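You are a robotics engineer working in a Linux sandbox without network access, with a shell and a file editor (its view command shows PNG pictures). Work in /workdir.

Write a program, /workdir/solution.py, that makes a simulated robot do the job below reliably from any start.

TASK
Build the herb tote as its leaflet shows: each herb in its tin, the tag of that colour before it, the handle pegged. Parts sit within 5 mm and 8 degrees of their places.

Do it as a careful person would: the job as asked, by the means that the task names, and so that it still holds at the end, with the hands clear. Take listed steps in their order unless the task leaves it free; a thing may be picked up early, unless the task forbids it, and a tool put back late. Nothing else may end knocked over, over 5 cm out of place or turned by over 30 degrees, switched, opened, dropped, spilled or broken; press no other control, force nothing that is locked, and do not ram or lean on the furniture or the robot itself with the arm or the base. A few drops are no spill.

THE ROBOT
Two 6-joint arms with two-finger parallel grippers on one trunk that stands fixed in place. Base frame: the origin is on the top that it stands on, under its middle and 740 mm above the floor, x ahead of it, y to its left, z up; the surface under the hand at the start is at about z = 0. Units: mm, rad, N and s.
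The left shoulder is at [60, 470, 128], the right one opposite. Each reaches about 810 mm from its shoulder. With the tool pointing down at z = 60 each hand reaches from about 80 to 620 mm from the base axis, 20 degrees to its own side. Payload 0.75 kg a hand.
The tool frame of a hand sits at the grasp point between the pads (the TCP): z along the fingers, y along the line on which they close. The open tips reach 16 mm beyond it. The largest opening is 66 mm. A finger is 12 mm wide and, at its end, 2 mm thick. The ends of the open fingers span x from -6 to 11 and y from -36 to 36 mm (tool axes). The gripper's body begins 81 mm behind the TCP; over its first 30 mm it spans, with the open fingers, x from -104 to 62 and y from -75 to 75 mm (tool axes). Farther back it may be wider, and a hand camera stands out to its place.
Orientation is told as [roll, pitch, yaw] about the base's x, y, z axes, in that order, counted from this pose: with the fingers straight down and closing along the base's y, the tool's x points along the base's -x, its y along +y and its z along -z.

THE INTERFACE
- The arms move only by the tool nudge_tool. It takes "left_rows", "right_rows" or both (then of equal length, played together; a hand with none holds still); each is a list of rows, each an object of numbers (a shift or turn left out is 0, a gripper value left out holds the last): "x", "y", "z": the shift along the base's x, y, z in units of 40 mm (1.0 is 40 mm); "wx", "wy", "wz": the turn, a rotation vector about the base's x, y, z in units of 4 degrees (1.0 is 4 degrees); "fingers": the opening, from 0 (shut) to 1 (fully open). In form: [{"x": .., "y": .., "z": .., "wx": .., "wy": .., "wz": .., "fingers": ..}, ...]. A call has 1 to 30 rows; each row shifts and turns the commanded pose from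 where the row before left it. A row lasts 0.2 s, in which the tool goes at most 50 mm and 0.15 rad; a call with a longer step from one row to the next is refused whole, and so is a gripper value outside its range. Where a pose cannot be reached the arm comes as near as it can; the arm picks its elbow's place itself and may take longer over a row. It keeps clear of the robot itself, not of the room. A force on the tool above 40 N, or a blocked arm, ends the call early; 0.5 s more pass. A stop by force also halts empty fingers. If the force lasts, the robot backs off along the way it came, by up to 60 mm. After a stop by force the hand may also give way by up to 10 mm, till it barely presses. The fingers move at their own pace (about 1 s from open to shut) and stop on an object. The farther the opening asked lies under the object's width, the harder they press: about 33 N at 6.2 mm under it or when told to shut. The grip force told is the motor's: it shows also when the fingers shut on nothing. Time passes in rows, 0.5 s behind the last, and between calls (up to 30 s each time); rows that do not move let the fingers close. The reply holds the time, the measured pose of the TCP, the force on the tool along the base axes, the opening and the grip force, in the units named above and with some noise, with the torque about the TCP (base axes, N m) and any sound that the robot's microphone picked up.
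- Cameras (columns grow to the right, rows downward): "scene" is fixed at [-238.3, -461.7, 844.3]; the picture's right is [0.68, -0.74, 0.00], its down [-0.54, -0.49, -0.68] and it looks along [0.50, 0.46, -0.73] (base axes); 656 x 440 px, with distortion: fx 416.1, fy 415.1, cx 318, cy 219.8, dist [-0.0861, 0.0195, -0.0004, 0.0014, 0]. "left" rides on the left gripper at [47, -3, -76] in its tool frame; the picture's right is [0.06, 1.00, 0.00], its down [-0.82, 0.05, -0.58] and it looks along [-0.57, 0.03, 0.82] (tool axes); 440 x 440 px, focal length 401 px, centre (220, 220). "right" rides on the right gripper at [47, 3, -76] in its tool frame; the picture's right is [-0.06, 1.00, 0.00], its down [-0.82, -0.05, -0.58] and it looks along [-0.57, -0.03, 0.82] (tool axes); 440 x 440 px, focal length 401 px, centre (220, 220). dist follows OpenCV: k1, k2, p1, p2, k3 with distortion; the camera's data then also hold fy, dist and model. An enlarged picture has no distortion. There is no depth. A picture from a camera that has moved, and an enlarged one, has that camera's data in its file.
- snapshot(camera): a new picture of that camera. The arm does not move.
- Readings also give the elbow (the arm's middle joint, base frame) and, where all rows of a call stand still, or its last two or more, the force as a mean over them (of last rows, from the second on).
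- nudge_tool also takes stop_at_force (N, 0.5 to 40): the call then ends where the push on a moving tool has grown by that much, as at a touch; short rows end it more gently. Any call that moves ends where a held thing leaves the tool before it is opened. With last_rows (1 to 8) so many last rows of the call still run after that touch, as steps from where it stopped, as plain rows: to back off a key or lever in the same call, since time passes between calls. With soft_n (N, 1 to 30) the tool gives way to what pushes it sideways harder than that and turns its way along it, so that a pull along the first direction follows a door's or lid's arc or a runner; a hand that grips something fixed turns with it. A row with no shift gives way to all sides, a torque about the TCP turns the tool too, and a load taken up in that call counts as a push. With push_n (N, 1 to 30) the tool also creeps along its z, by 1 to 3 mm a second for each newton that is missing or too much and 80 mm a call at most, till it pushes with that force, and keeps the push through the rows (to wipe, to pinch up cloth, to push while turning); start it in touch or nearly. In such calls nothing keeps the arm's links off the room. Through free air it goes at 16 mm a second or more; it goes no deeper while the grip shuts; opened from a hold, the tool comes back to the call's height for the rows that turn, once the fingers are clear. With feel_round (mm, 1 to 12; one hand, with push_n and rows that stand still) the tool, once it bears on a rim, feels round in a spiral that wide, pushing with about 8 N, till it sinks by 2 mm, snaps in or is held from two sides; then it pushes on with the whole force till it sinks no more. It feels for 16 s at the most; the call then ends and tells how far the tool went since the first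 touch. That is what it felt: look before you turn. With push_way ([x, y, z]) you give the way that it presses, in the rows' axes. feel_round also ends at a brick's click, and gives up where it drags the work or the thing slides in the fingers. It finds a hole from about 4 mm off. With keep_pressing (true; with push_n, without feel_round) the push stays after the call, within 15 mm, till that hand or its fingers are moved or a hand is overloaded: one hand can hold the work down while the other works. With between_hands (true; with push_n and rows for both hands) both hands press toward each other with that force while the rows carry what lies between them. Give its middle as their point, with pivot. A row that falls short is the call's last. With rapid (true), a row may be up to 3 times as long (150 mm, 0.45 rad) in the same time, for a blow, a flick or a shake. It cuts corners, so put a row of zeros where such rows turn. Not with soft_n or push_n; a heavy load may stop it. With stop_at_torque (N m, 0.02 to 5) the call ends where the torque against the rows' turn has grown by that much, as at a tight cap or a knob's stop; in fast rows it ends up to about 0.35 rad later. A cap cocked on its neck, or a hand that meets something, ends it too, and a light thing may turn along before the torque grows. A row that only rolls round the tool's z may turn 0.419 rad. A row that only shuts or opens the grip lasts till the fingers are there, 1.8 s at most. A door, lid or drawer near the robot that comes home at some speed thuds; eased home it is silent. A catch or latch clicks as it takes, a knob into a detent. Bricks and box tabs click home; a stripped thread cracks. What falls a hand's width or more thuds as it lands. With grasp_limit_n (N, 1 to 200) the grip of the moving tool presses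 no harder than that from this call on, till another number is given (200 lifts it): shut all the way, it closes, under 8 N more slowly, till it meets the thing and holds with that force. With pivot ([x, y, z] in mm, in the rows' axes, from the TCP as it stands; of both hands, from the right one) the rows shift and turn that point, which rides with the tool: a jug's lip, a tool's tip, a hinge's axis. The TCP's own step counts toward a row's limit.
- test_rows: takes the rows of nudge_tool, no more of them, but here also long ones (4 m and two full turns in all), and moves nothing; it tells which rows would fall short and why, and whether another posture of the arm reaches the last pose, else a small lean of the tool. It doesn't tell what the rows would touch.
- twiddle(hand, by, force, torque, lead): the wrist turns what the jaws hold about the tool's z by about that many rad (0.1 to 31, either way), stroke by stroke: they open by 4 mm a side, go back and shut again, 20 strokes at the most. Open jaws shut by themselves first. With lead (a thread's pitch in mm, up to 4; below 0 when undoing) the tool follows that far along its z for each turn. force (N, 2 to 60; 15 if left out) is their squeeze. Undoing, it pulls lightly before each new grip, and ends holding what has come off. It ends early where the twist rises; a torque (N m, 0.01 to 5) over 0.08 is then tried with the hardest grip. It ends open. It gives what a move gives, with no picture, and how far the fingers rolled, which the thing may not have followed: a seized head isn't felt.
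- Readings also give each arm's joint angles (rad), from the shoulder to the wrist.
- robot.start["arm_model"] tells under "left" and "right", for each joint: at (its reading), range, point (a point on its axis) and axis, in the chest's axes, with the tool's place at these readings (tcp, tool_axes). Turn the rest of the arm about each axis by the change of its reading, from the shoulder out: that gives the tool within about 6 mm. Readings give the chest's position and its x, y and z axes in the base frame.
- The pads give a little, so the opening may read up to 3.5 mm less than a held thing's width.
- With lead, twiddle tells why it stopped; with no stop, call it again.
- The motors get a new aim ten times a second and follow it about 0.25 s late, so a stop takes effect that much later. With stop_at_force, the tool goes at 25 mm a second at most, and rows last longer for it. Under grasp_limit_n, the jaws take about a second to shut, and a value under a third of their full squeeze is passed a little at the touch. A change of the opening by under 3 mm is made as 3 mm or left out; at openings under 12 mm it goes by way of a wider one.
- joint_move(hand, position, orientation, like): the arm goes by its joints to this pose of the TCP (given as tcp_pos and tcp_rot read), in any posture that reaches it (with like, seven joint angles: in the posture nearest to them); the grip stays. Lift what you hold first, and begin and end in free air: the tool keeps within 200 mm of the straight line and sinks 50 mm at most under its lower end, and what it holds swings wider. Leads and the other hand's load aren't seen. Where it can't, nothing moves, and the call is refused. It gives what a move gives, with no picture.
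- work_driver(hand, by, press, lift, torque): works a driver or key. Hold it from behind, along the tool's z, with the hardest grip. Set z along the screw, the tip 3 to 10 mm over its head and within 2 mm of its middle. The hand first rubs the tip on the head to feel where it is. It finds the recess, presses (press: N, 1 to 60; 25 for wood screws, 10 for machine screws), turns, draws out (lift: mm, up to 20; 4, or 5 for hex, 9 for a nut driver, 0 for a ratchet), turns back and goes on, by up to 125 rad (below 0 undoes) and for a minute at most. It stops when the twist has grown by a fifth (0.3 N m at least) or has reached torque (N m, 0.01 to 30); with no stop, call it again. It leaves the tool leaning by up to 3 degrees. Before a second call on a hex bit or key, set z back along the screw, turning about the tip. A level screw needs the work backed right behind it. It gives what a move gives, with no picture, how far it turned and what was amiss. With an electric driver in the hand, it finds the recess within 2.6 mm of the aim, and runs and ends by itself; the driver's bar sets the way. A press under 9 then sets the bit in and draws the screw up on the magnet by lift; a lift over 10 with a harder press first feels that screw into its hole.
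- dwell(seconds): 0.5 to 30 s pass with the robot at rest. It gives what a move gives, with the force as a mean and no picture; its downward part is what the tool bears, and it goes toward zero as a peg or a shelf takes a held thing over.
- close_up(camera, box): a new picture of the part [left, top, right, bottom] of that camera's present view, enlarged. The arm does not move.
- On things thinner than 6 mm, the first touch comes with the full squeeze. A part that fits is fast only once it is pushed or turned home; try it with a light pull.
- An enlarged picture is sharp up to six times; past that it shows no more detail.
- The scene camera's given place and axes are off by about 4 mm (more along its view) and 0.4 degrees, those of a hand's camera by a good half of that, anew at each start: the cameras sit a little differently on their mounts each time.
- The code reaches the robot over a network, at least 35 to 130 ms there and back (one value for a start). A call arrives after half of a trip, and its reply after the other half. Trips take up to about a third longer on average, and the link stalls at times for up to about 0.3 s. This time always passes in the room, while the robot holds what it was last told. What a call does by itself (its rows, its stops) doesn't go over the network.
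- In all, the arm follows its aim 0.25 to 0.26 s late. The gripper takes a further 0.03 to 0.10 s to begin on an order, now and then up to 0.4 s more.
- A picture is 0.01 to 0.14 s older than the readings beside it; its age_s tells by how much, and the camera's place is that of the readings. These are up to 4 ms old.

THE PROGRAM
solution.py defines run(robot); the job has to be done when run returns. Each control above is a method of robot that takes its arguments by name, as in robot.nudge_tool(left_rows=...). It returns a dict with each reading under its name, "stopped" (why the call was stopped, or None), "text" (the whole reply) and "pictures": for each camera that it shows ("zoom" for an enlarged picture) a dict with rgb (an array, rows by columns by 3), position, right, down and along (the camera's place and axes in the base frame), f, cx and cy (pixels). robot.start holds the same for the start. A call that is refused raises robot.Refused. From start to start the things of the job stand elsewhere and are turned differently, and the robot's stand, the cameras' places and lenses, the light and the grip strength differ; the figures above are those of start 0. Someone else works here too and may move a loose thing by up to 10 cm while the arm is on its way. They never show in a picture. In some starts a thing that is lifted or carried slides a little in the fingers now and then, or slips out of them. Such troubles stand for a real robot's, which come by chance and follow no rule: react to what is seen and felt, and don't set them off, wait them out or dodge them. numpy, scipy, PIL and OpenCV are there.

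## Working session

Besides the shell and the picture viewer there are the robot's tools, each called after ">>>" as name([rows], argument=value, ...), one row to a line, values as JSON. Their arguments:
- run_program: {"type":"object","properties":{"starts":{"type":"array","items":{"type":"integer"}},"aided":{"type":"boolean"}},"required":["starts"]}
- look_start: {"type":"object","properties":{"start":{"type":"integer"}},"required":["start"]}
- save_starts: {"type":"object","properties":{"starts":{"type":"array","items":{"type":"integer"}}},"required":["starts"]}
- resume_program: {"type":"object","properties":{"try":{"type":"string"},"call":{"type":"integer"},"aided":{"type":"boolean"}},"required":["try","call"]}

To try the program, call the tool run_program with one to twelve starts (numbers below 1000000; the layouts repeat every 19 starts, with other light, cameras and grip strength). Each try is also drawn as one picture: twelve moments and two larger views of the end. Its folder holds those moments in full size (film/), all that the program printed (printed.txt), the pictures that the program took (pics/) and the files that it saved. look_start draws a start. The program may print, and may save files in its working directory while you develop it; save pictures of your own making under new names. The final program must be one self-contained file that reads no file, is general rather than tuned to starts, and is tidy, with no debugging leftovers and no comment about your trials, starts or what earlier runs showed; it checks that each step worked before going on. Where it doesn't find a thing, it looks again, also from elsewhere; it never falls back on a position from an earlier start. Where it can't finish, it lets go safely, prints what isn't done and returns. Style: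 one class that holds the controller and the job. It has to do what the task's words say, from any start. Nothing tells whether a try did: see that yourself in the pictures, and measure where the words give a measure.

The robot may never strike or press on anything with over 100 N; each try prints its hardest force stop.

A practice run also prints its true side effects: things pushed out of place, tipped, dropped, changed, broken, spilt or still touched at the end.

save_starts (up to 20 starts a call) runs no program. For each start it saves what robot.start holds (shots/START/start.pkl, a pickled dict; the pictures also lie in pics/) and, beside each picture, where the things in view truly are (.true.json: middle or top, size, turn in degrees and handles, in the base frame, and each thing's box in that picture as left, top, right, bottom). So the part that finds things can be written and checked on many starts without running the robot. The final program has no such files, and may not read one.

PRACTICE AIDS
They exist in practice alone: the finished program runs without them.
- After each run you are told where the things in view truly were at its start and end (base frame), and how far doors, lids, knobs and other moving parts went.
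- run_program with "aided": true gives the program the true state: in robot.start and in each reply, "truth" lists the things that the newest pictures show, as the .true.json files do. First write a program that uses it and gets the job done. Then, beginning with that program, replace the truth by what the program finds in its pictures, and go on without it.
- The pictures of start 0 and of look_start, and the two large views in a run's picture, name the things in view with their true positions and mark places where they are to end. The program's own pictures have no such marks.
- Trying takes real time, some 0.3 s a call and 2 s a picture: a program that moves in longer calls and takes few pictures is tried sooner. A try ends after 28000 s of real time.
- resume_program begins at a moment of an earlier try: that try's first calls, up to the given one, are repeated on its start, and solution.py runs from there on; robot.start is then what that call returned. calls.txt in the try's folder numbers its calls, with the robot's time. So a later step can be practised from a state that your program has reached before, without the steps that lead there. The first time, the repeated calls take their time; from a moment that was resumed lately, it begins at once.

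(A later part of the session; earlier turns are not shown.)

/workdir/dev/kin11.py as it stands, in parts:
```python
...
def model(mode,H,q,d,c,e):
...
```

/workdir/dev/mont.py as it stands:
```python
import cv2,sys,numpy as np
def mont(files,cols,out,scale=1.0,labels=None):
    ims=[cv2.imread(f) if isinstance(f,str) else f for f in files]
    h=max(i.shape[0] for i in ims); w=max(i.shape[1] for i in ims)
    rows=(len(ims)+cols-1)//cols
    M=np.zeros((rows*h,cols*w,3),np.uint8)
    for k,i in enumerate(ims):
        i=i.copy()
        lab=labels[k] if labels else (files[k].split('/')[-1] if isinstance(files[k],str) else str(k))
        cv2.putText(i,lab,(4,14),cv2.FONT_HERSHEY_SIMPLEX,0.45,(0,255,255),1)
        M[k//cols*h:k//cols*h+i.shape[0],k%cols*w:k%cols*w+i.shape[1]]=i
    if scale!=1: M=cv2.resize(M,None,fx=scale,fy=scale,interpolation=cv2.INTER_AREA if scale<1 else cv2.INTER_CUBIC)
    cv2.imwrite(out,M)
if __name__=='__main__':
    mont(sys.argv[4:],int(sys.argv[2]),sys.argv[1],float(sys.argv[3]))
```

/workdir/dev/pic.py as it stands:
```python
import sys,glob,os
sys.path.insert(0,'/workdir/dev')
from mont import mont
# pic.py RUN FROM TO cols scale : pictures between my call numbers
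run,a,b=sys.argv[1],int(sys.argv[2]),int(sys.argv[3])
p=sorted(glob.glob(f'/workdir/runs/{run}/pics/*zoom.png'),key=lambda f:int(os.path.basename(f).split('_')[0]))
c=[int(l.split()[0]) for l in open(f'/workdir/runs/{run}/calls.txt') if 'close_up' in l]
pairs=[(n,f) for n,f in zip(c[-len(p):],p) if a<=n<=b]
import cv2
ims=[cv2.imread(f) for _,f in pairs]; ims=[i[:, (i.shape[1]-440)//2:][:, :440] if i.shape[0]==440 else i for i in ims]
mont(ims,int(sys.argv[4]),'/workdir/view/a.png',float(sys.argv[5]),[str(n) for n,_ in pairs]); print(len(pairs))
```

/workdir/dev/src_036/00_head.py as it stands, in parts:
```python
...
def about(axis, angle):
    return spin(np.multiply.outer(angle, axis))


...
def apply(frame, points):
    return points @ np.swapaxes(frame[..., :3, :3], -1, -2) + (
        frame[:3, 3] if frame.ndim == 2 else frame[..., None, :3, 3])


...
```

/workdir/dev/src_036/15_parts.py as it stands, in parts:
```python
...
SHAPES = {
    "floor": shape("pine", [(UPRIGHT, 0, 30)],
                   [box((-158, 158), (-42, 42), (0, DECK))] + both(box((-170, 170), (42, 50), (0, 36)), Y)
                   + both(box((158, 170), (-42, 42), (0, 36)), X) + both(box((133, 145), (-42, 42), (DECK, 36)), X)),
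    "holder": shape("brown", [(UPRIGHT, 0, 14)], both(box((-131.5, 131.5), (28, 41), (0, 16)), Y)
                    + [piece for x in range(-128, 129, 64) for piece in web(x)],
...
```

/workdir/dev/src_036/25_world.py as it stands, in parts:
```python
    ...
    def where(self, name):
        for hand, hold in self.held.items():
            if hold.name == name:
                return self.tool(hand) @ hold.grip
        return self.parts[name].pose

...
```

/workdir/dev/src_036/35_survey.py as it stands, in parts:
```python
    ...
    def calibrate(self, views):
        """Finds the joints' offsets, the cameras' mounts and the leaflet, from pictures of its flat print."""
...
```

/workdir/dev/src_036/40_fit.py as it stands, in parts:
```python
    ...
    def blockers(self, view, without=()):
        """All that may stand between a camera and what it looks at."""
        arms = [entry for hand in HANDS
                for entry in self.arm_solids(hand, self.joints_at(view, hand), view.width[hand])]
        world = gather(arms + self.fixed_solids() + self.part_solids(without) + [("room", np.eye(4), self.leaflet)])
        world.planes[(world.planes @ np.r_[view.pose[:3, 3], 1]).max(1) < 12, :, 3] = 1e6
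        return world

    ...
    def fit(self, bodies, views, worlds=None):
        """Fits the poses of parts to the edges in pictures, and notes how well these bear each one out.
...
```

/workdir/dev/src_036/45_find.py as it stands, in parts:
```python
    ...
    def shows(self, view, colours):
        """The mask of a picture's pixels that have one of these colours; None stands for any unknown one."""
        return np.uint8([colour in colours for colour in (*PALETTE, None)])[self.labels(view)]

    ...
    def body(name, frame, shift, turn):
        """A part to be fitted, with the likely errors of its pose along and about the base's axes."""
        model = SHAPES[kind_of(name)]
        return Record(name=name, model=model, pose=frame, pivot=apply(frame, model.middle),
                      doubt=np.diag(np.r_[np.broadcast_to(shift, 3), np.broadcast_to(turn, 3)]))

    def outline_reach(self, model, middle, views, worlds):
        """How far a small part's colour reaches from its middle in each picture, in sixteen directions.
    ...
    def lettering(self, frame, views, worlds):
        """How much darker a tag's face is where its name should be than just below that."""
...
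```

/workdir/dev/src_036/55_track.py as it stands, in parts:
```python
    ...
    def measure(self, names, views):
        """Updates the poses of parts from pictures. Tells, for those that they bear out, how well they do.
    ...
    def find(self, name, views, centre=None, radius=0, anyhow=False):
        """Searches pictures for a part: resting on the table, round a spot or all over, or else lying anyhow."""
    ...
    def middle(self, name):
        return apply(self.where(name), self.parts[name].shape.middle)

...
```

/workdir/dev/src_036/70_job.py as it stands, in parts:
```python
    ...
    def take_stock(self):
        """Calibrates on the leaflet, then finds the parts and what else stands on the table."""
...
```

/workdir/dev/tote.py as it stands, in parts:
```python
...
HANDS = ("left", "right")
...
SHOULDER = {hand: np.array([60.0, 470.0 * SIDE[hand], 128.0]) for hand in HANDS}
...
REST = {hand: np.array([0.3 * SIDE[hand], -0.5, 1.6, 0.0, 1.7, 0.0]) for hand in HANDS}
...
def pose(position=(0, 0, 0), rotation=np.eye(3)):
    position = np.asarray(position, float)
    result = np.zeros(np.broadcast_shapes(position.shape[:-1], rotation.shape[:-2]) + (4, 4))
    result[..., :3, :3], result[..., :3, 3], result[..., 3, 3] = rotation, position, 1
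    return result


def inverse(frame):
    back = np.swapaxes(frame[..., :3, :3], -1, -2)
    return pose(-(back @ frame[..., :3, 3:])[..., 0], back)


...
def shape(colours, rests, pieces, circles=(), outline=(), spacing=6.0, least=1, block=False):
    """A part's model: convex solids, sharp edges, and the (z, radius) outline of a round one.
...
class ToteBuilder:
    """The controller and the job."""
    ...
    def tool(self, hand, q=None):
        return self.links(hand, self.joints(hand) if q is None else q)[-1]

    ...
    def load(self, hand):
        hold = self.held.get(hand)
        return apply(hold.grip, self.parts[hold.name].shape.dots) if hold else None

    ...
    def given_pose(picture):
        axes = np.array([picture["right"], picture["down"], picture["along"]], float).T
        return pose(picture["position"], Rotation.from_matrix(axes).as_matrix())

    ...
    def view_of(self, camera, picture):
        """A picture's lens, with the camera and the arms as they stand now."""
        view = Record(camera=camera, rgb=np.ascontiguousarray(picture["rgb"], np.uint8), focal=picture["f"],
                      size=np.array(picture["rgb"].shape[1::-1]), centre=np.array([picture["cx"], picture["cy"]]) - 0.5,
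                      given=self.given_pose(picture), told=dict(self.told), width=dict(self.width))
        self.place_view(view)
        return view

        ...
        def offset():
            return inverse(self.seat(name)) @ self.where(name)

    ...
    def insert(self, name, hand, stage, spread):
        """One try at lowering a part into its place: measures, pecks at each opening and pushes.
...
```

View /workdir/view/a.png

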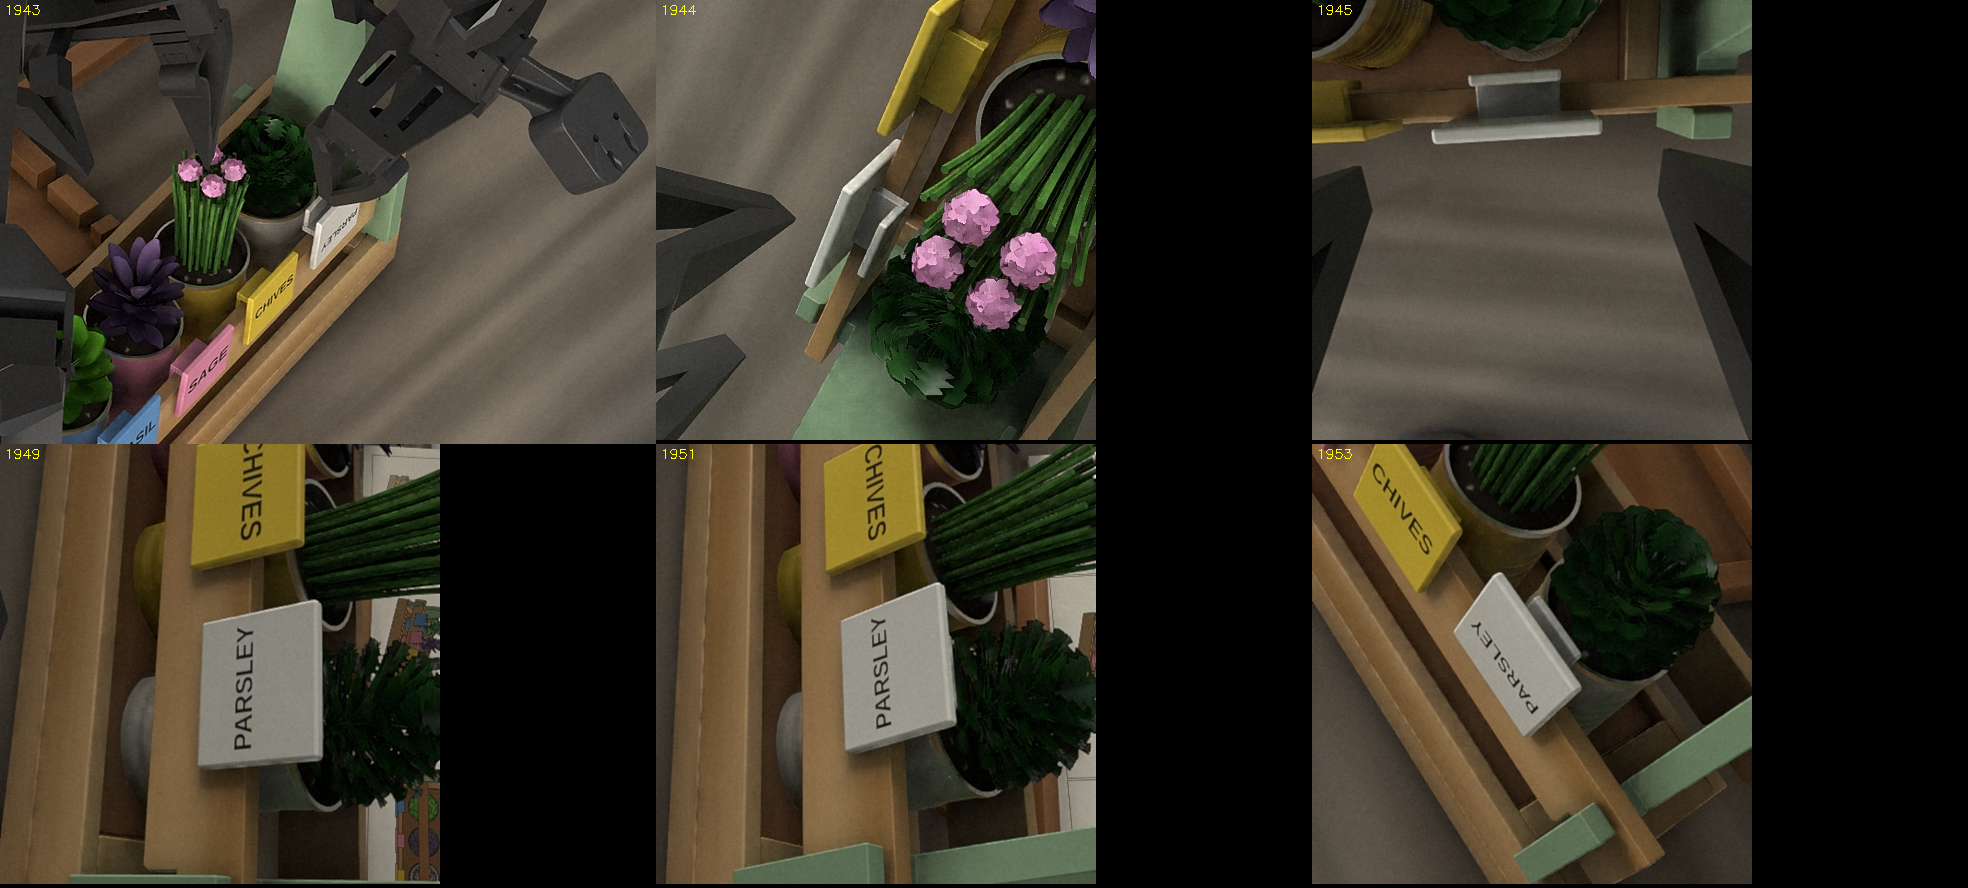

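```bash
cd /workdir; sed -n 108,225p src/45_find.py; sed -n 55,101p src/47_fallen.py
```

```text
            frame = pose(np.r_[low + CELL * cell, lift - corners[:, 2].min()], facing) @ pose(-model.middle)
            cover, claimed = best.max(), cv2.convexHull(np.int32((apply(frame, model.corners)[:, :2] - low) / CELL))
            if self.overlap(model, frame, worlds[0]) < 0.45:
                found.append((cover, frame))
                cv2.polylines(cv2.fillConvexPoly(best, claimed, -1.0), [claimed], True, -1.0, 5)
            cv2.circle(best, cell.tolist(), 3, -1.0, -1)
        return found

    @staticmethod
    def overlap(model, frame, world):
        """The share of a part that would lie inside other things."""
        return (gaps(world, apply(frame, model.core)[:, None], 0) < -0.5).mean()

    @staticmethod
    def body(name, frame, shift, turn):
        """A part to be fitted, with the likely errors of its pose along and about the base's axes."""
        model = SHAPES[kind_of(name)]
        return Record(name=name, model=model, pose=frame, pivot=apply(frame, model.middle),
                      doubt=np.diag(np.r_[np.broadcast_to(shift, 3), np.broadcast_to(turn, 3)]))

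    def outline_reach(self, model, middle, views, worlds):
        """How far a small part's colour reaches from its middle in each picture, in sixteen directions.

        Pictures in which it runs on into the background are left out if they can be spared.
        """
        ways, rows = ring(1, 0, 16)[:, :2], []
        for view, world in zip(views, worlds):
            scale, centre = view.focal / max(apply(inverse(view.pose), middle)[2], 1), self.project(view, middle)
            if not ((centre > 0) & (centre < view.size)).all() or hidden(world, view.pose[:3, 3], middle[None]):
                continue
            blobs = cv2.connectedComponents(cv2.morphologyEx(self.shows(view, model.colours), cv2.MORPH_OPEN,
                                                             np.ones((3, 3))))[1]
            spots = np.argwhere(blobs)[:, ::-1]
            away, blobs = np.linalg.norm(spots - centre, axis=1) / scale, blobs[spots[:, 1], spots[:, 0]]
            spots = spots[np.isin(blobs, blobs[away < 15]) & (away < 42)]
            if len(spots) > 150 * scale ** 2:
                rows.append((view, centre, scale, ((spots - centre) @ ways.T).max(0) / scale))
        sound = [row for row in rows if row[3].max() < 40]
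        return ways, sound if len(sound) > 2 else rows

    def tumbled(self, model, middle, views, worlds):
        """The poses that best give a small part, which may lie any way, the outlines seen."""
        ways, rows = self.outline_reach(model, middle, views, worlds)
        if len(rows) < 2:
            return []
        corners = model.corners[ConvexHull(model.corners).vertices] - model.middle
        slopes = np.vstack([ways @ view.pose[:3, :2].T for view, *_ in rows])
        turns, shift = Rotation.random(2500, random_state=1).as_matrix(), np.zeros((2500, 3))
        for shake in (0.1, 0.05, 0):
            points = (middle + shift)[:, None] + corners @ turns.transpose(0, 2, 1)
            miss = np.hstack([reach - ((self.project(view, points) - centre) @ ways.T).max(1) / scale
                              for view, centre, scale, reach in rows])
            for _ in range(3):
                weight = 1 / (1 + (np.minimum(miss, 0) / 3) ** 2)
                firmness = np.einsum("nk,ka,kb->nab", weight, slopes, slopes, optimize=True) + 0.1 * np.eye(3)
                step = np.linalg.solve(firmness, ((weight * miss) @ slopes)[..., None])[..., 0]
                shift, miss = shift + step, miss - step @ slopes.T
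            sunk = np.maximum(-3 - middle[2] - shift[:, 2] - (turns[:, 2] @ corners.T).min(1), 0)
            order = np.argsort((np.log1p(miss ** 2) * np.where(miss > 0, 2, 1)).mean(1) + 0.08 * sunk)[:300]
            alike = np.einsum("aij,bij->ab", turns[order], turns[order]) > 2.8
            order = order[~np.tril(alike, -1).any(1)][:12]
            leaders = pose(middle + shift[order], turns[order]) @ pose(-model.middle)
            turns = spin(shake * self.random.normal(size=(40 * len(order), 3))) @ np.repeat(turns[order], 40, 0)
            shift = np.repeat(shift[order], 40, 0)
        return leaders[:6]

    def lettering(self, frame, views, worlds):
        """How much darker a tag's face is where its name should be than just below that."""
        band, shades = box(np.linspace(-11, 11, 23), (-TAG_THICKNESS,), (2, 3, 4, 5)), [0]
        for view, world in zip(views, worlds):
            eye, spots = view.pose[:3, 3], apply(frame, np.vstack([band, band * [1, 1, -1]]))
            pixels = self.project(view, spots).round().astype(int)
            if (unit(spots[0] - eye) @ frame[:3, 1] > 0.3 and ((pixels > 0) & (pixels < view.size)).all()
                    and not hidden(world, eye, spots).any()):
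                upper, lower = self.tones(view)[pixels[:, 1], pixels[:, 0], 0].reshape(2, -1).mean(1)
                shades.append(lower - upper)
        return np.mean(shades)

    def capping(self, name, frame, views, worlds):
        """How far pictures bear out which end of a tin is the closed one, which alone shows the tin's colour."""
        signs = [0.0]
        for (view, world), (z, side) in itertools.product(zip(views, worlds), ((0, -1), (80, 1))):
            eye, spots = view.pose[:3, 3], apply(frame, ring(15, z))
            pixels = self.project(view, spots).round().astype(int)
            if (side * unit(eye - spots[0]) @ frame[:3, 2] > 0.3 and ((pixels > 0) & (pixels < view.size)).all()
                    and not hidden(world, eye, spots).any()):
                signs.append(side * (0.5 - self.shows(view, SHAPES[name].colours)[pixels[:, 1], pixels[:, 0]].mean()))
        return np.mean(signs)

    def rated(self, body, views, worlds):
        """Gives a fitted body its merit: by its colour's cover, its edges, and how little it lies inside others."""
        marks = (self.lettering(body.pose, views, worlds) if body.name in TAGS
                 else 0.5 * self.capping(body.name, body.pose, views, worlds) if body.name in TINS else 0)
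        body.merit = body.cover * (body.support - 0.3 + 0.5 * marks) * body.seen / (body.seen + 30)
        body.merit -= (max(0, self.overlap(body.model, body.pose, worlds[0]) - 0.12)
                       + 0.02 * max(0, -5 - apply(body.pose, body.model.corners)[:, 2].min()))
        return body

    def search(self, name, views, area=(TABLE_LOW, TABLE_HIGH)):
        """The best fit of a part that rests somewhere in an area, or None."""
        def fitted(frame, cover):
            breadth = np.ptp(apply(frame, model.corners)[:, :2], axis=0).max()
            shift, turn = (1.5, 0.08) if name in TAGS else ((4, 4, 2.5), (0.006, 0.006, 8 / breadth))
            body = self.body(name, frame, shift, turn)
            for axis in frame[:3, :3].T[(model.size > 100) & (np.abs(frame[2, :3]) < 0.5)][:1]:
                body.doubt[:3, :3] += 9 * np.outer(axis, axis)
            self.fit([body], views, [worlds])
            body.cover = cover
            return self.rated(body, views, worlds)

        model, bodies = SHAPES[kind_of(name)], []
        worlds = [self.blockers(view, [name] + self.built * (name == "floor")) for view in views]
        for rest in model.rests:
            for cover, seen_at in self.sightings(model, rest, views, worlds, area):
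                if name in TAGS:
                    bodies += [fitted(frame, cover)
                               for frame in self.tumbled(model, apply(seen_at, model.middle), views, worlds)]
                else:
        axes = np.roll(np.stack([along, across, np.cross(along, across)], -1), model.size.argmax(), -1)
        frames, steps = pose((first + second) / 2, axes), self.likely_steps(model)
        for shake in (2, 1.5, 1, 0.7, 0.4, 0):
            frames = frames[np.argsort(-self.filling(model, frames @ pose(-model.middle), presence))[:1500]]
            marks = frames[:, :3, 2:3] if len(model.outline) else frames[:, :3, :3] * model.size / model.size.max()
            marks = np.c_[frames[:, :3, 3] / 15, (marks @ marks.transpose(0, 2, 1)).reshape(-1, 9) * 3]
            leaders = []
            while len(leaders) < 12 and len(frames):
                unlike = np.linalg.norm(marks - marks[0], axis=1) > 1
                leaders, frames, marks = leaders + [frames[0]], frames[unlike], marks[unlike]
            shakes = shake * steps * self.random.normal(size=(150, 6)) * np.linspace(0, 1, 150)[:, None]
            frames = (np.array(leaders)[:, None] @ moved(np.eye(4), shakes)).reshape(-1, 4, 4)
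        return np.array(leaders[:5]) @ pose(-model.middle)

    @staticmethod
    def likely_steps(model):
        """By how much a hunch may be off, along and about a part's own axes."""
        levers = np.sqrt(model.size @ model.size - model.size ** 2) / 2
        return np.r_[2.5 + 6 * (model.size > 200), np.minimum(5 / levers, 0.3)]

    def rummage(self, name, views):
        """The best fit of a part that may lie any way and on anything, or None."""
        model, presence, bodies = SHAPES[kind_of(name)], self.presence(name, views), []
        worlds = [self.blockers(view, [name]) for view in views]
        for number, frame in enumerate(self.hunches(model, presence)):
            middle = apply(frame, model.middle)
            if name in TAGS:
                frames = self.tumbled(model, middle, views, worlds) if number == 0 else []
                tries = [self.body(name, each, 1.5, 0.08) for each in frames]
            else:
                tries = [self.body(name, each, 0, 0) for each in self.likenesses(name, frame)[:8 if number < 3 else 2]]
                for body in tries:
                    body.doubt = np.kron(np.eye(2), body.pose[:3, :3]) * self.likely_steps(model)
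            if name in TINS + HERBS:
                tries.append(self.body(name, pose(middle - model.middle), 8, 0.04))
            for body in tries:
                self.fit([body], views, [worlds])
                body.cover = max(self.filling(model, body.pose, presence), 0) + 0.25
                bodies.append(self.rated(body, views, worlds))
        return max(bodies, key=lambda body: body.merit, default=None)

    @staticmethod
    def likenesses(name, frame):
        """A pose, and those in which the part looks much the same from afar."""
        middle = SHAPES[kind_of(name)].middle
        eighths = {"slat": (0, 4, 1, 2, 3, 5, 6, 7), "handle": (0, 2, 1, 3), "holder": (4 * (frame[2, 2] < 0),)}
        return frame @ pose(middle, about(X, np.pi / 4 * np.array(eighths.get(kind_of(name), (0, 4))))) @ pose(-middle)
```

```bash
cd /workdir; awk '$1>=1330 && $1<1600{print $1":"substr($4,1,1)}' runs/036_start137/calls.txt | tr '\n' ' ' | sed 's/[0-9]*:n//g; s/  */ /g; s/:c//g'; python3 dev/pic.py 036_start137 1400 1520 9 0.4
```

```text
1330 1339 1340 1343 1347 1352 1369 1370 1374 1377 1380 1382 1383 1384 1387 1389 1393 1405 1406 1407 1413 1414 1415 1417 1418 1419 1420 1421 1422 1426 1428 1430 1432 1433 1434 1436 1440 1443 1448 1449 1452 1454 1456 1462 1464 1467 1470 1472 1475 1478 1480 1485 1487 1498 1499 1501 1506 1508 1519 1520 1524 1529 1533 1545 1546 1550 1552 1554 1555 1556 1558 1560 1562 1565 1566 1567 1570 1571 1572 1574 1575 1576 1577 1578 1579 1583 1586 1589 1590 1591 1595 1597 1598 1599 43
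```

View /workdir/view/a.png

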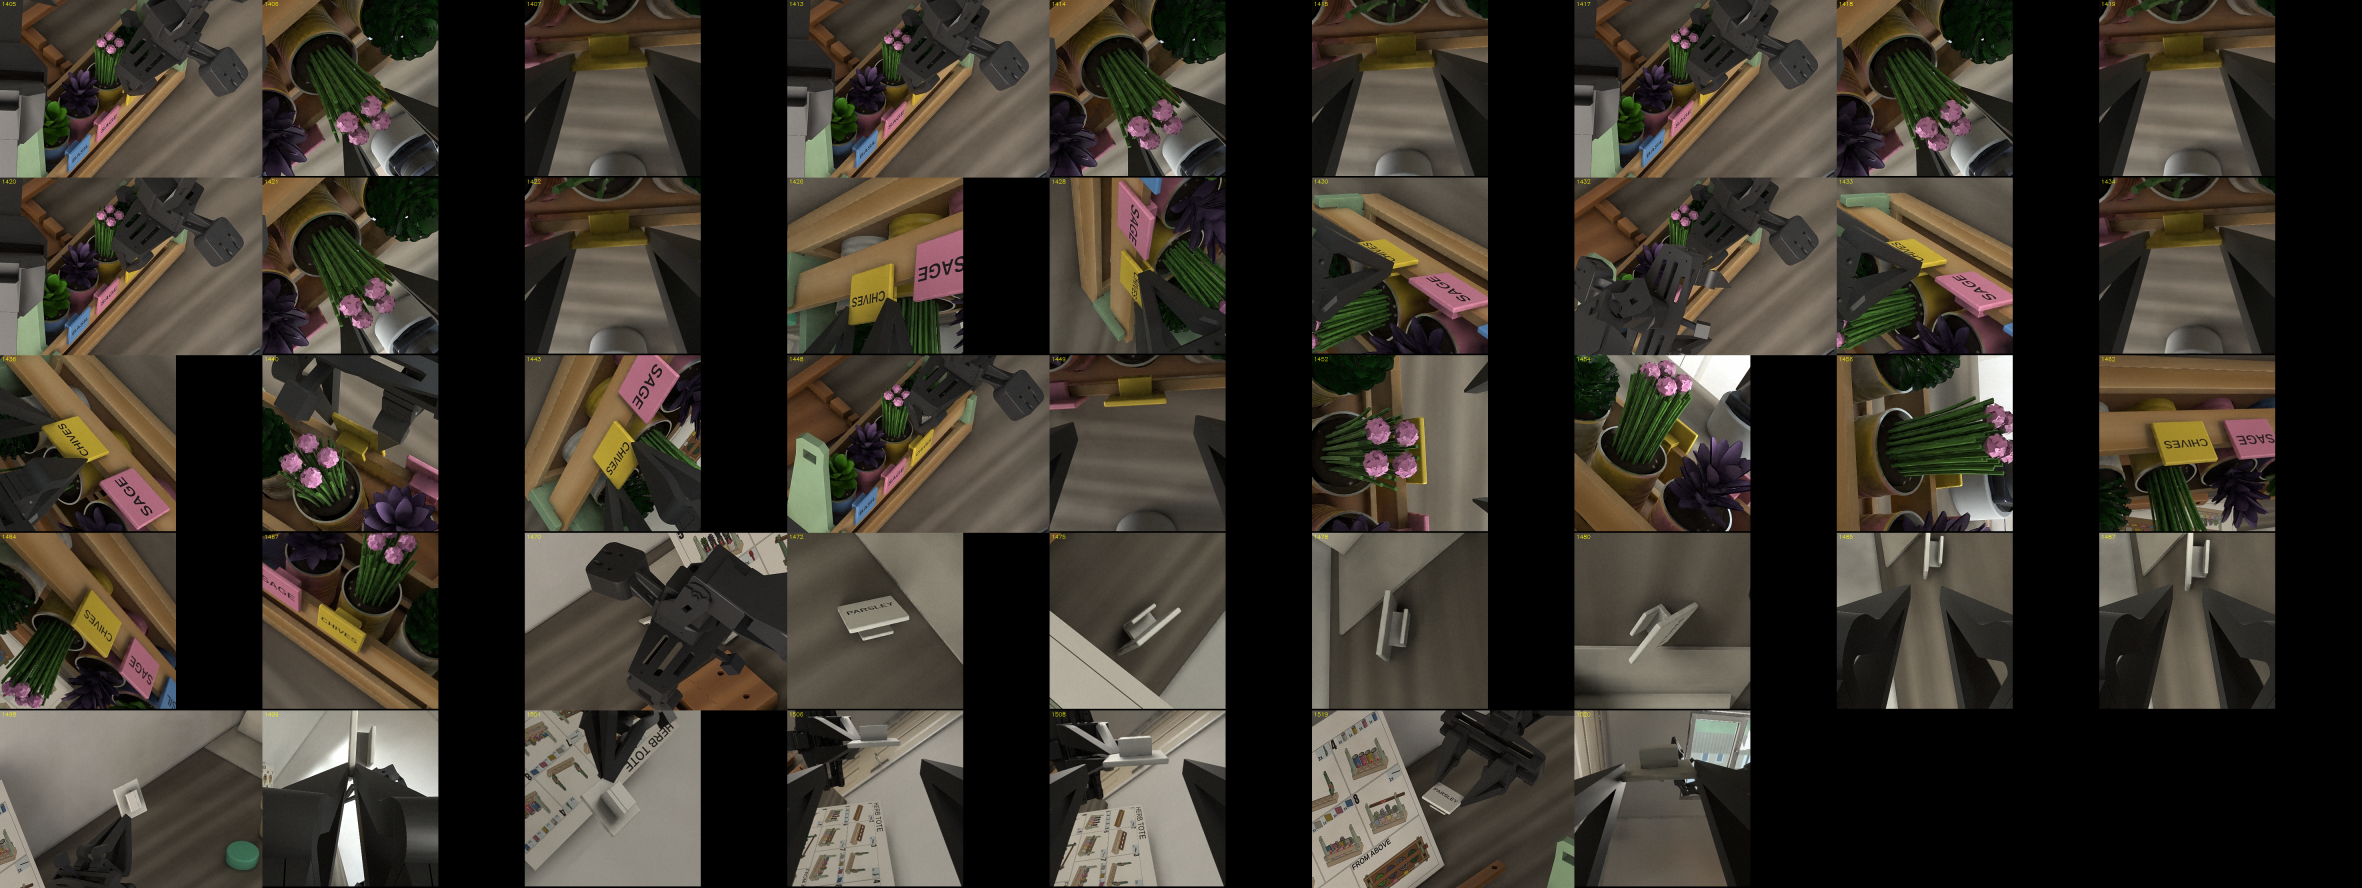

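>>> save_starts(starts=[137])

```text
shots/137: start.pkl, pics/000_scene.true.json, pics/000_right.true.json, pics/000_left.true.json
```

```bash
cd /workdir; ls runs/036_start137/pics | sort -n | head -8; cat runs/036_start137/pics/$(ls runs/036_start137/pics | sort -n | grep zoom.json | head -1); echo; awk '$1<140{print $1":"substr($4,1,1)}' runs/036_start137/calls.txt | tr '\n' ' ' | sed 's/[0-9]*:n//g; s/  */ /g; s/:c//g'; echo; sed -n 225,236p src/45_find.py; cat dev/t4.py; cat dev/g1.py | head -30
```

```text
000_left.json
000_left.png
000_right.json
000_right.png
000_scene.json
000_scene.png
010_zoom.json
010_zoom.png
{"position": [316.7, 434.2, 454.7], "right": [-0.8543, -0.221, -0.4706], "down": [0.1778, 0.7264, -0.6639], "along": [0.4885, -0.6508, -0.5812], "f": 504.3, "cx": 220.0, "cy": 220.0, "age_s": 0.045}
 7 9 11 13 16 18 21 24 27 31 35 37 39 43 45 49 51 53 56 58 61 63 65 67 69 71 73 75 77 79 81 83 85 87 90 93 95 97 99 101 103 105 107 109 111 113 115 117 120 122 123 124 125 126 127 128 129 130 131 132 135 136 139 
                else:
                    bodies.append(fitted(seen_at, cover))
                    if 0.3 < bodies[-1].support < 0.55:
                        bodies.append(fitted(bodies[-1].pose, cover))
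                if any(body.merit > 0.15 and body.support > 0.6 for body in bodies):
                    break
            if any(body.merit > 0.11 and body.support > 0.6 for body in bodies):
                break
        return max((body for body in bodies if body.merit > 0.02), key=lambda body: body.merit, default=None)

    def strangers(self, views):
        """Boxes round the things that are no part of the kit. What has little table round it lies beyond the edge."""
"""Tag search regression on survey dumps. t4.py k/n"""
from g1 import *
import ds
k, n = map(int, sys.argv[1].split('/'))
for f in sorted(glob.glob('/workdir/runs/*/dumps/find[12]??_peg_2.pkl'))[k::n]:
    s, _, views, _ = load2(f); st = int(f.split('start')[1].split('/')[0]); TT = ds.things(st); out = []
    for name in TAGS:
        keep = s.parts.pop(name, None); tr = [t for t in TT if t['kind'] == name]
        for seed in (0, 1):
            s.random = np.random.default_rng(seed); b = s.search(name, views)
            ok = b and b.support > 0.46 and b.merit > 0.04
            if not ok: out.append(f'MISS {name}'); continue
            e = np.linalg.norm(apply(b.pose, b.model.middle) - tr[0]['centre']) if tr else 0
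            tilt = np.degrees(np.arccos(np.clip(b.pose[2, 2], -1, 1)))
            if e > 8 or b.support < 0.55 or tr and abs(tilt - tr[0]['tilt']) > 25: out.append(f'{name} e{e:.0f} s{b.support:.2f} t{tilt:.0f}/{tr[0]["tilt"] if tr else 0:.0f}')
        if keep: s.parts[name] = keep
    if out: print(st, ', '.join(out), flush=True)
"""Offline: the search for fallen parts on dumped views. g1.py k/n [kind]"""
from fd import *
from ds import NAMES
import time
def load2(path):
    state, name, views, centre = U(open(path, 'rb')).load()
    s = object.__new__(ToteBuilder); vars(s).update(state)
    for n, p in s.parts.items(): p.shape = SHAPES[kind_of(n)]
    for v in views: v.rgb = cv2.imdecode(v.rgb, 1)
    if s.room[0].corners[:, 1].min() > -1000: s.room = s.room[2:4] + s.room[:2] + s.room[4:]
    return s, name, views, centre
def true_of(s, name):
    c = {}
    for t in s.seen_true:
        if NAMES.get(t['name'], t['name'].replace(' herb', '').replace(' plug', '')) == kind_of(name): c[tuple(np.round(np.array(t['centre']) / 5))] = t
    c = [t for t in c.values() if not any(kind_of(n) == kind_of(name) and np.linalg.norm(s.middle(n) - t['centre']) < 6 for n in s.parts)]
    return c
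def draw(s, name, P, views, text, at=None):
    m = SHAPES[kind_of(name)]; mid = apply(P, m.middle) if at is None else np.array(at); ims = []
    order = sorted(views, key=lambda v: np.linalg.norm((s.project(v, mid) - v.centre) / v.size) + 0.3 * (v.camera == 'scene'))[:2]
    for v in order:
        c = s.project(v, mid); r = 0.6 * m.size.max() * v.focal / apply(inverse(v.pose), mid)[2] + 8; k = 100 / r
        im = cv2.warpAffine(v.rgb[..., ::-1], np.array([[k, 0, 100 - k * c[0]], [0, k, 100 - k * c[1]]]), (200, 200), flags=cv2.INTER_CUBIC); im = (255 * (im / 255) ** 0.75).astype(np.uint8)
        if P is not None:
            pts = s.edges_seen(m, P, v, gather([('t', pose(-999 * Z), TRUNK[0])]))[0]
            for p in (s.project(v, pts) - c) * k + 100: cv2.circle(im, (int(p[0]), int(p[1])), 0, (255, 255, 0), -1)
        ims.append(im)
    im = np.hstack(ims); cv2.putText(im, text, (3, 12), 0, 0.4, (0, 255, 255), 1); return im
if __name__ == '__main__':
    k, n = map(int, sys.argv[1].split('/')); os.makedirs('/workdir/view/g', exist_ok=True)
```

```bash
cd /workdir; cat > dev/rp.py <<'E'
"""Rebuilds views of a run from its saved pictures."""
import sys,glob,os,json,pickle
sys.path.insert(0,'/workdir/dev')
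from tote import *
np.set_printoptions(precision=2,suppress=True,linewidth=200)
class Fake:
    class Refused(Exception): pass
def opened(run, start):
    r=Fake(); r.start=pickle.load(open(f'/workdir/shots/{start}/start.pkl','rb'))
    s=ToteBuilder(r)
    p=sorted(glob.glob(f'/workdir/runs/{run}/pics/*zoom.png'),key=lambda f:int(os.path.basename(f).split('_')[0]))
    c=[int(l.split()[0]) for l in open(f'/workdir/runs/{run}/calls.txt') if 'close_up' in l]
    s.files=dict(zip(c[-len(p):],p)); return s
def view(s,n,hand=None,width=66):
    pic=json.load(open(s.files[n][:-3]+'json')); pic['rgb']=cv2.imread(s.files[n])[...,::-1]
    P=s.given_pose(pic)
    for h in HANDS:
        s.told[h]=pose(-(s.shift[h]+s.shoulder[h]-SHOULDER[h]))@s.tool(h,REST[h]-s.offset[h]); s.width[h]=width
    cam='scene' if pic['rgb'].shape[1]!=pic['rgb'].shape[0] else hand
    if cam in HANDS: s.told[cam]=P@inverse(s.given_mount[cam])
    return s.view_of(cam,pic)
E
cat > dev/r1.py <<'E'
from rp import *
s=opened('036_start137',137)
c=sorted(s.files)
for k,n in enumerate(c[:62]):
    j=json.load(open(s.files[n][:-3]+'json')); print(n,np.round(j['position']).astype(int).tolist(),round(j['f']),end=' | ')
E
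cd dev; python3 r1.py
```

```text
7 [317, 434, 455] 504 | 9 [246, 440, 352] 504 | 11 [151, 235, 372] 504 | 13 [163, 35, 352] 504 | 16 [113, 215, 316] 504 | 18 [104, 10, 341] 504 | 21 [151, -15, 366] 504 | 24 [356, 399, 459] 504 | 27 [478, 108, 441] 504 | 31 [154, 142, 352] 504 | 35 [396, -239, 506] 504 | 37 [324, -289, 462] 504 | 39 [320, -7, 480] 504 | 43 [448, -63, 488] 504 | 45 [220, 75, 322] 504 | 49 [103, 13, 291] 504 | 51 [143, -188, 346] 504 | 53 [153, -4, 383] 504 | 56 [176, -215, 301] 504 | 58 [274, -287, 406] 504 | 61 [-451, 999, 1463] 1409 | 63 [202, 562, 425] 401 | 65 [233, 421, 425] 401 | 67 [182, 334, 428] 401 | 69 [335, 65, 427] 401 | 71 [132, 64, 422] 401 | 73 [132, 226, 428] 401 | 75 [301, 264, 448] 401 | 77 [473, 302, 440] 401 | 79 [483, 472, 428] 401 | 81 [420, 422, 447] 401 | 83 [331, 481, 448] 401 | 85 [403, 661, 429] 401 | 87 [176, 640, 428] 401 | 90 [290, 233, 399] 401 | 93 [202, -566, 430] 401 | 95 [226, -422, 433] 401 | 97 [178, -333, 433] 401 | 99 [326, -64, 437] 401 | 101 [127, -65, 428] 401 | 103 [125, -224, 433] 401 | 105 [294, -264, 459] 401 | 107 [469, -309, 446] 401 | 109 [476, -475, 438] 401 | 111 [419, -422, 458] 401 | 113 [325, -485, 457] 401 | 115 [395, -668, 437] 401 | 117 [165, -645, 436] 401 | 120 [288, -233, 408] 401 | 122 [-451, 999, 1463] 2437 | 123 [-451, 999, 1463] 2220 | 124 [-451, 999, 1463] 1995 | 125 [-451, 999, 1463] 1759 | 126 [-451, 999, 1463] 1519 | 127 [-451, 999, 1463] 2781 | 128 [-451, 999, 1463] 2543 | 129 [-451, 999, 1463] 2304 | 130 [-451, 999, 1463] 2056 | 131 [-451, 999, 1463] 1789 | 132 [-451, 999, 1463] 3146 | 135 [365, 104, 228] 934 | 136 [-451, 999, 1463] 3324 | 
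```

```bash
cd /workdir/dev; cat > r1.py <<'E'
from rp import *
s=opened('036_start137',137)
c=sorted(s.files)
L=[view(s,n,'left' if n<33 else 'right') for n in c if n<=61]
print(s.calibrate(L))
V=[view(s,n,'left' if n<92 else 'right') for n in c if 61<n<=132]
s.rise=lambda:None; s.leaflet_pictures=lambda:L; s.calibrate=lambda v:True; s.table_pictures=lambda *a:list(V)
s.take_stock()
for n in s.parts: print(n, s.middle(n), s.where(n)[2,:3])
for k in ('rise','leaflet_pictures','calibrate','table_pictures'): delattr(s,k)
s.robot=None; s.mishaps=None
pickle.dump(s,open('cache/s137.pkl','wb'))
E
OMP_NUM_THREADS=1 python3 r1.py 2>&1 | tail -24; cat /workdir/shots/137/pics/000_scene.true.json | python3 -c "
import json,sys
d=json.load(sys.stdin)
for t in (d if isinstance(d,list) else d.get('things',d)):
    if 'tag' in str(t)[:80]: print(str(t)[:300])"
```

```text
floor [272.99  56.33  18.  ] [0. 0. 1.]
board 1 [456.53 488.23 114.05] [0. 0. 1.]
board 2 [454.96 422.95 114.22] [-0.  0.  1.]
slat 1 [393.13  86.26  21.99] [ 0. -0.  1.]
slat 2 [432.52  80.44  22.1 ] [-0.   -0.01  1.  ]
holder [274.65 424.73   6.76] [-0.  0.  1.]
handle [469.5   20.39  24.26] [ 0.   -0.01  1.  ]
stand [454.53 418.07  11.88] [ 0. -0.  1.]
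rack [434.53  79.94   9.35] [-0. -0.  1.]
rail [362.02 434.94  16.13] [-0.  0.  1.]
blue tin [118.45  26.98  41.05] [-0.  0.  1.]
pink tin [ 279.29 -424.74   40.69] [-0.  0.  1.]
yellow tin [  84.61 -152.21   41.08] [0. 0. 1.]
white tin [ 220.16 -271.88   40.71] [-0.  0.  1.]
basil [ 375.61 -395.5    64.53] [ 0. -0.  1.]
sage [ 333.04 -161.02   67.31] [-0. -0.  1.]
chives [ 448.77 -318.73   75.2 ] [0. 0. 1.]
parsley [ 437.53 -236.02   63.72] [-0. -0.  1.]
blue tag [603.04 435.12   8.61] [-0.02 -0.71 -0.7 ]
pink tag [286.37 380.56  14.71] [ 0.   -0.5   0.86]
yellow tag [193.5  451.22   8.53] [-0.   -0.75 -0.66]
white tag [621.97 345.49  10.37] [-0.03 -0.76  0.64]
peg 1 [191.15 282.63  20.01] [-0. -0.  1.]
peg 2 [542.94 535.88  19.9 ] [-0. -0.  1.]
{'name': 'pink herb tag', 'centre': [288.0, 381.0, 15.0], 'size': [44.0, 16.0, 38.0], 'yaw': -136.0, 'tilt': 29, 'foot_top_z': [-6.0, 35.0], 'box': [281, 288, 295, 301]}
{'name': 'blue herb tag', 'centre': [605.0, 435.0, 9.0], 'size': [44.0, 16.0, 38.0], 'yaw': -121.0, 'tilt': 132, 'foot_top_z': [-9.0, 28.0], 'box': [203, 244, 212, 251]}
```

```bash
cd /workdir/dev; cat > r2.py <<'E'
from rp import *
s=pickle.load(open('cache/s137.pkl','rb'))
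name='white tag'; P0=s.where(name); centre=s.middle(name)
for n in list(s.parts):
    if n not in (name,'stand','rack','rail','handle','peg 1','peg 2'): del s.parts[n]
V=[view(s,n,'left') for n in (1472,1475,1478,1480)]
orig=s.rated
def rated(b,v,w):
    r=orig(b,v,w); print('  cand',apply(b.pose,b.model.middle),b.pose[2,:3],f's{b.support:.2f} n{b.seen} cover {b.cover:.2f} let {s.lettering(b.pose,v,w):.2f} merit {b.merit:.3f}'); return r
s.rated=rated
for seed in range(3):
    s.random=np.random.default_rng(seed); s.parts[name].pose=P0
    print('find',s.find(name,V,centre,20,False), s.where(name)[2,:3])
s.parts[name].pose=P0
print(s.measure([name],V), s.where(name)[2,:3])
W=[s.blockers(v,[name]) for v in V]
for P in (s.where(name), s.where(name)@pose(rotation=about(Y,np.pi))):
    b=s.body(name,P,1.5,0.08); s.fit([b],V,[W]); b.cover=1; s.rated(b,V,W)
ways,rows=s.outline_reach(SHAPES[name],centre,V,W)
for r in rows: print(r[3].round())
cv2.imwrite('/workdir/view/a.png',np.vstack([np.hstack([v.rgb[...,::-1] for v in V]),np.hstack([np.dstack([255*s.shows(v,SHAPES[name].colours)]*3) for v in V])]))
E
OMP_NUM_THREADS=1 python3 r2.py 2>&1 | tail -44
```

```text
  cand [617.31 348.16  23.38] [-0.21  0.43  0.88] s0.22 n560 cover 0.47 let 0.00 merit -0.035
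  cand [618.66 347.33  25.63] [ 0.24  0.49 -0.84] s0.27 n581 cover 0.47 let 0.00 merit -0.013
  cand [624.15 339.44  19.03] [ 0.74 -0.67 -0.  ] s0.20 n349 cover 0.47 let 0.03 merit -0.036
  cand [616.45 346.24  24.76] [ 0.93  0.35 -0.11] s0.18 n523 cover 0.47 let 0.00 merit -0.054
  cand [633.69 336.3   17.56] [ 0.72 -0.68 -0.13] s0.23 n342 cover 0.15 let 0.13 merit -0.001
  cand [635.42 335.92  17.46] [-0.74 -0.67  0.13] s0.22 n324 cover 0.15 let -0.13 merit -0.020
  cand [630.71 346.38  24.15] [-0.18  0.57  0.8 ] s0.20 n534 cover 0.15 let 0.00 merit -0.013
  cand [629.77 345.75  24.33] [-0.41  0.72  0.56] s0.21 n535 cover 0.15 let 0.00 merit -0.013
  cand [636.07 337.86  16.22] [-0.43 -0.66 -0.62] s0.20 n313 cover 0.15 let -0.16 merit -0.025
  cand [630.06 343.97  24.91] [0.73 0.68 0.04] s0.21 n519 cover 0.15 let 0.00 merit -0.012
find False [-0.03 -0.76  0.64]
  cand [622.81 341.19  19.77] [ 0.22 -0.54  0.82] s0.20 n369 cover 0.47 let 0.42 merit 0.045
  cand [622.61 341.29  19.75] [-0.22 -0.52 -0.82] s0.20 n363 cover 0.47 let -0.40 merit -0.131
  cand [619.13 347.38  26.34] [-0.23  0.59  0.77] s0.26 n540 cover 0.47 let 0.00 merit -0.019
  cand [618.83 347.77  25.77] [ 0.25  0.49 -0.84] s0.27 n570 cover 0.47 let 0.00 merit -0.014
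  cand [622.93 339.36  18.97] [ 0.74 -0.67  0.01] s0.20 n348 cover 0.47 let 0.02 merit -0.038
  cand [616.47 346.48  23.66] [ 0.91  0.41 -0.11] s0.18 n520 cover 0.47 let 0.00 merit -0.054
  cand [634.55 336.58  18.06] [ 0.76 -0.63 -0.16] s0.21 n350 cover 0.15 let 0.14 merit -0.002
  cand [635.71 337.22  16.96] [-0.74 -0.68  0.04] s0.22 n326 cover 0.15 let -0.13 merit -0.020
  cand [635.48 337.89  16.9 ] [-0.46 -0.6  -0.65] s0.21 n314 cover 0.15 let -0.15 merit -0.022
  cand [628.8  344.99  23.61] [-0.51  0.61  0.6 ] s0.21 n513 cover 0.15 let 0.00 merit -0.013
  cand [630.27 344.6   25.02] [0.81 0.59 0.03] s0.20 n544 cover 0.15 let 0.00 merit -0.015
  cand [631.32 345.63  23.45] [-0.18  0.6   0.78] s0.21 n526 cover 0.15 let 0.00 merit -0.012
find False [-0.03 -0.76  0.64]
  cand [622.79 341.23  19.78] [ 0.23 -0.54  0.81] s0.20 n369 cover 0.47 let 0.42 merit 0.046
  cand [623.05 340.92  19.36] [-0.21 -0.57 -0.8 ] s0.19 n359 cover 0.47 let -0.43 merit -0.139
  cand [619.04 347.06  25.41] [ 0.23  0.5  -0.84] s0.28 n566 cover 0.47 let 0.00 merit -0.011
  cand [617.41 348.28  24.41] [-0.11  0.48  0.87] s0.22 n581 cover 0.47 let 0.00 merit -0.037
  cand [623.55 339.    19.33] [ 0.71 -0.7  -0.04] s0.20 n346 cover 0.47 let 0.02 merit -0.038
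  cand [624.41 338.94  19.74] [-0.73 -0.68  0.02] s0.20 n337 cover 0.47 let -0.03 merit -0.049
  cand [633.79 336.5   17.1 ] [ 0.73 -0.67 -0.14] s0.22 n347 cover 0.15 let 0.12 merit -0.003
  cand [634.23 335.93  16.84] [-0.77 -0.64  0.08] s0.23 n326 cover 0.15 let -0.12 merit -0.018
  cand [630.77 347.49  22.23] [-0.25  0.57  0.78] s0.20 n573 cover 0.15 let 0.00 merit -0.014
  cand [634.88 338.87  16.09] [-0.39 -0.66 -0.64] s0.22 n317 cover 0.15 let -0.14 merit -0.021
  cand [629.32 344.54  24.02] [-0.47  0.67  0.57] s0.22 n523 cover 0.15 let 0.00 merit -0.012
  cand [630.25 344.96  24.95] [ 0.76  0.64 -0.07] s0.20 n552 cover 0.15 let 0.00 merit -0.014
find False [-0.03 -0.76  0.64]
{'white tag': np.float64(0.5889772315836953)} [-0.01 -0.75  0.66]
  cand [623.76 344.28   6.43] [-0.01 -0.75  0.66] s0.58 n455 cover 1.00 let -0.26 merit 0.102
  cand [623.36 344.29   6.88] [ 0.01 -0.75 -0.66] s0.69 n504 cover 1.00 let 0.19 merit 0.456
[26. 24. 18. 14. 14. 16. 19. 21. 26. 28. 26. 20. 18. 22. 22. 25.]
[24. 19. 11. 13. 17. 19. 18. 14. 12. 11. 10. 12. 15. 20. 25. 26.]
[16. 12. 15. 19. 22. 23. 28. 35. 37. 42. 42. 42. 42. 42. 39. 30.]
[40. 42. 42. 42. 42. 42. 42. 42. 41. 34. 22. 13. 17. 26. 30. 32.]
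```

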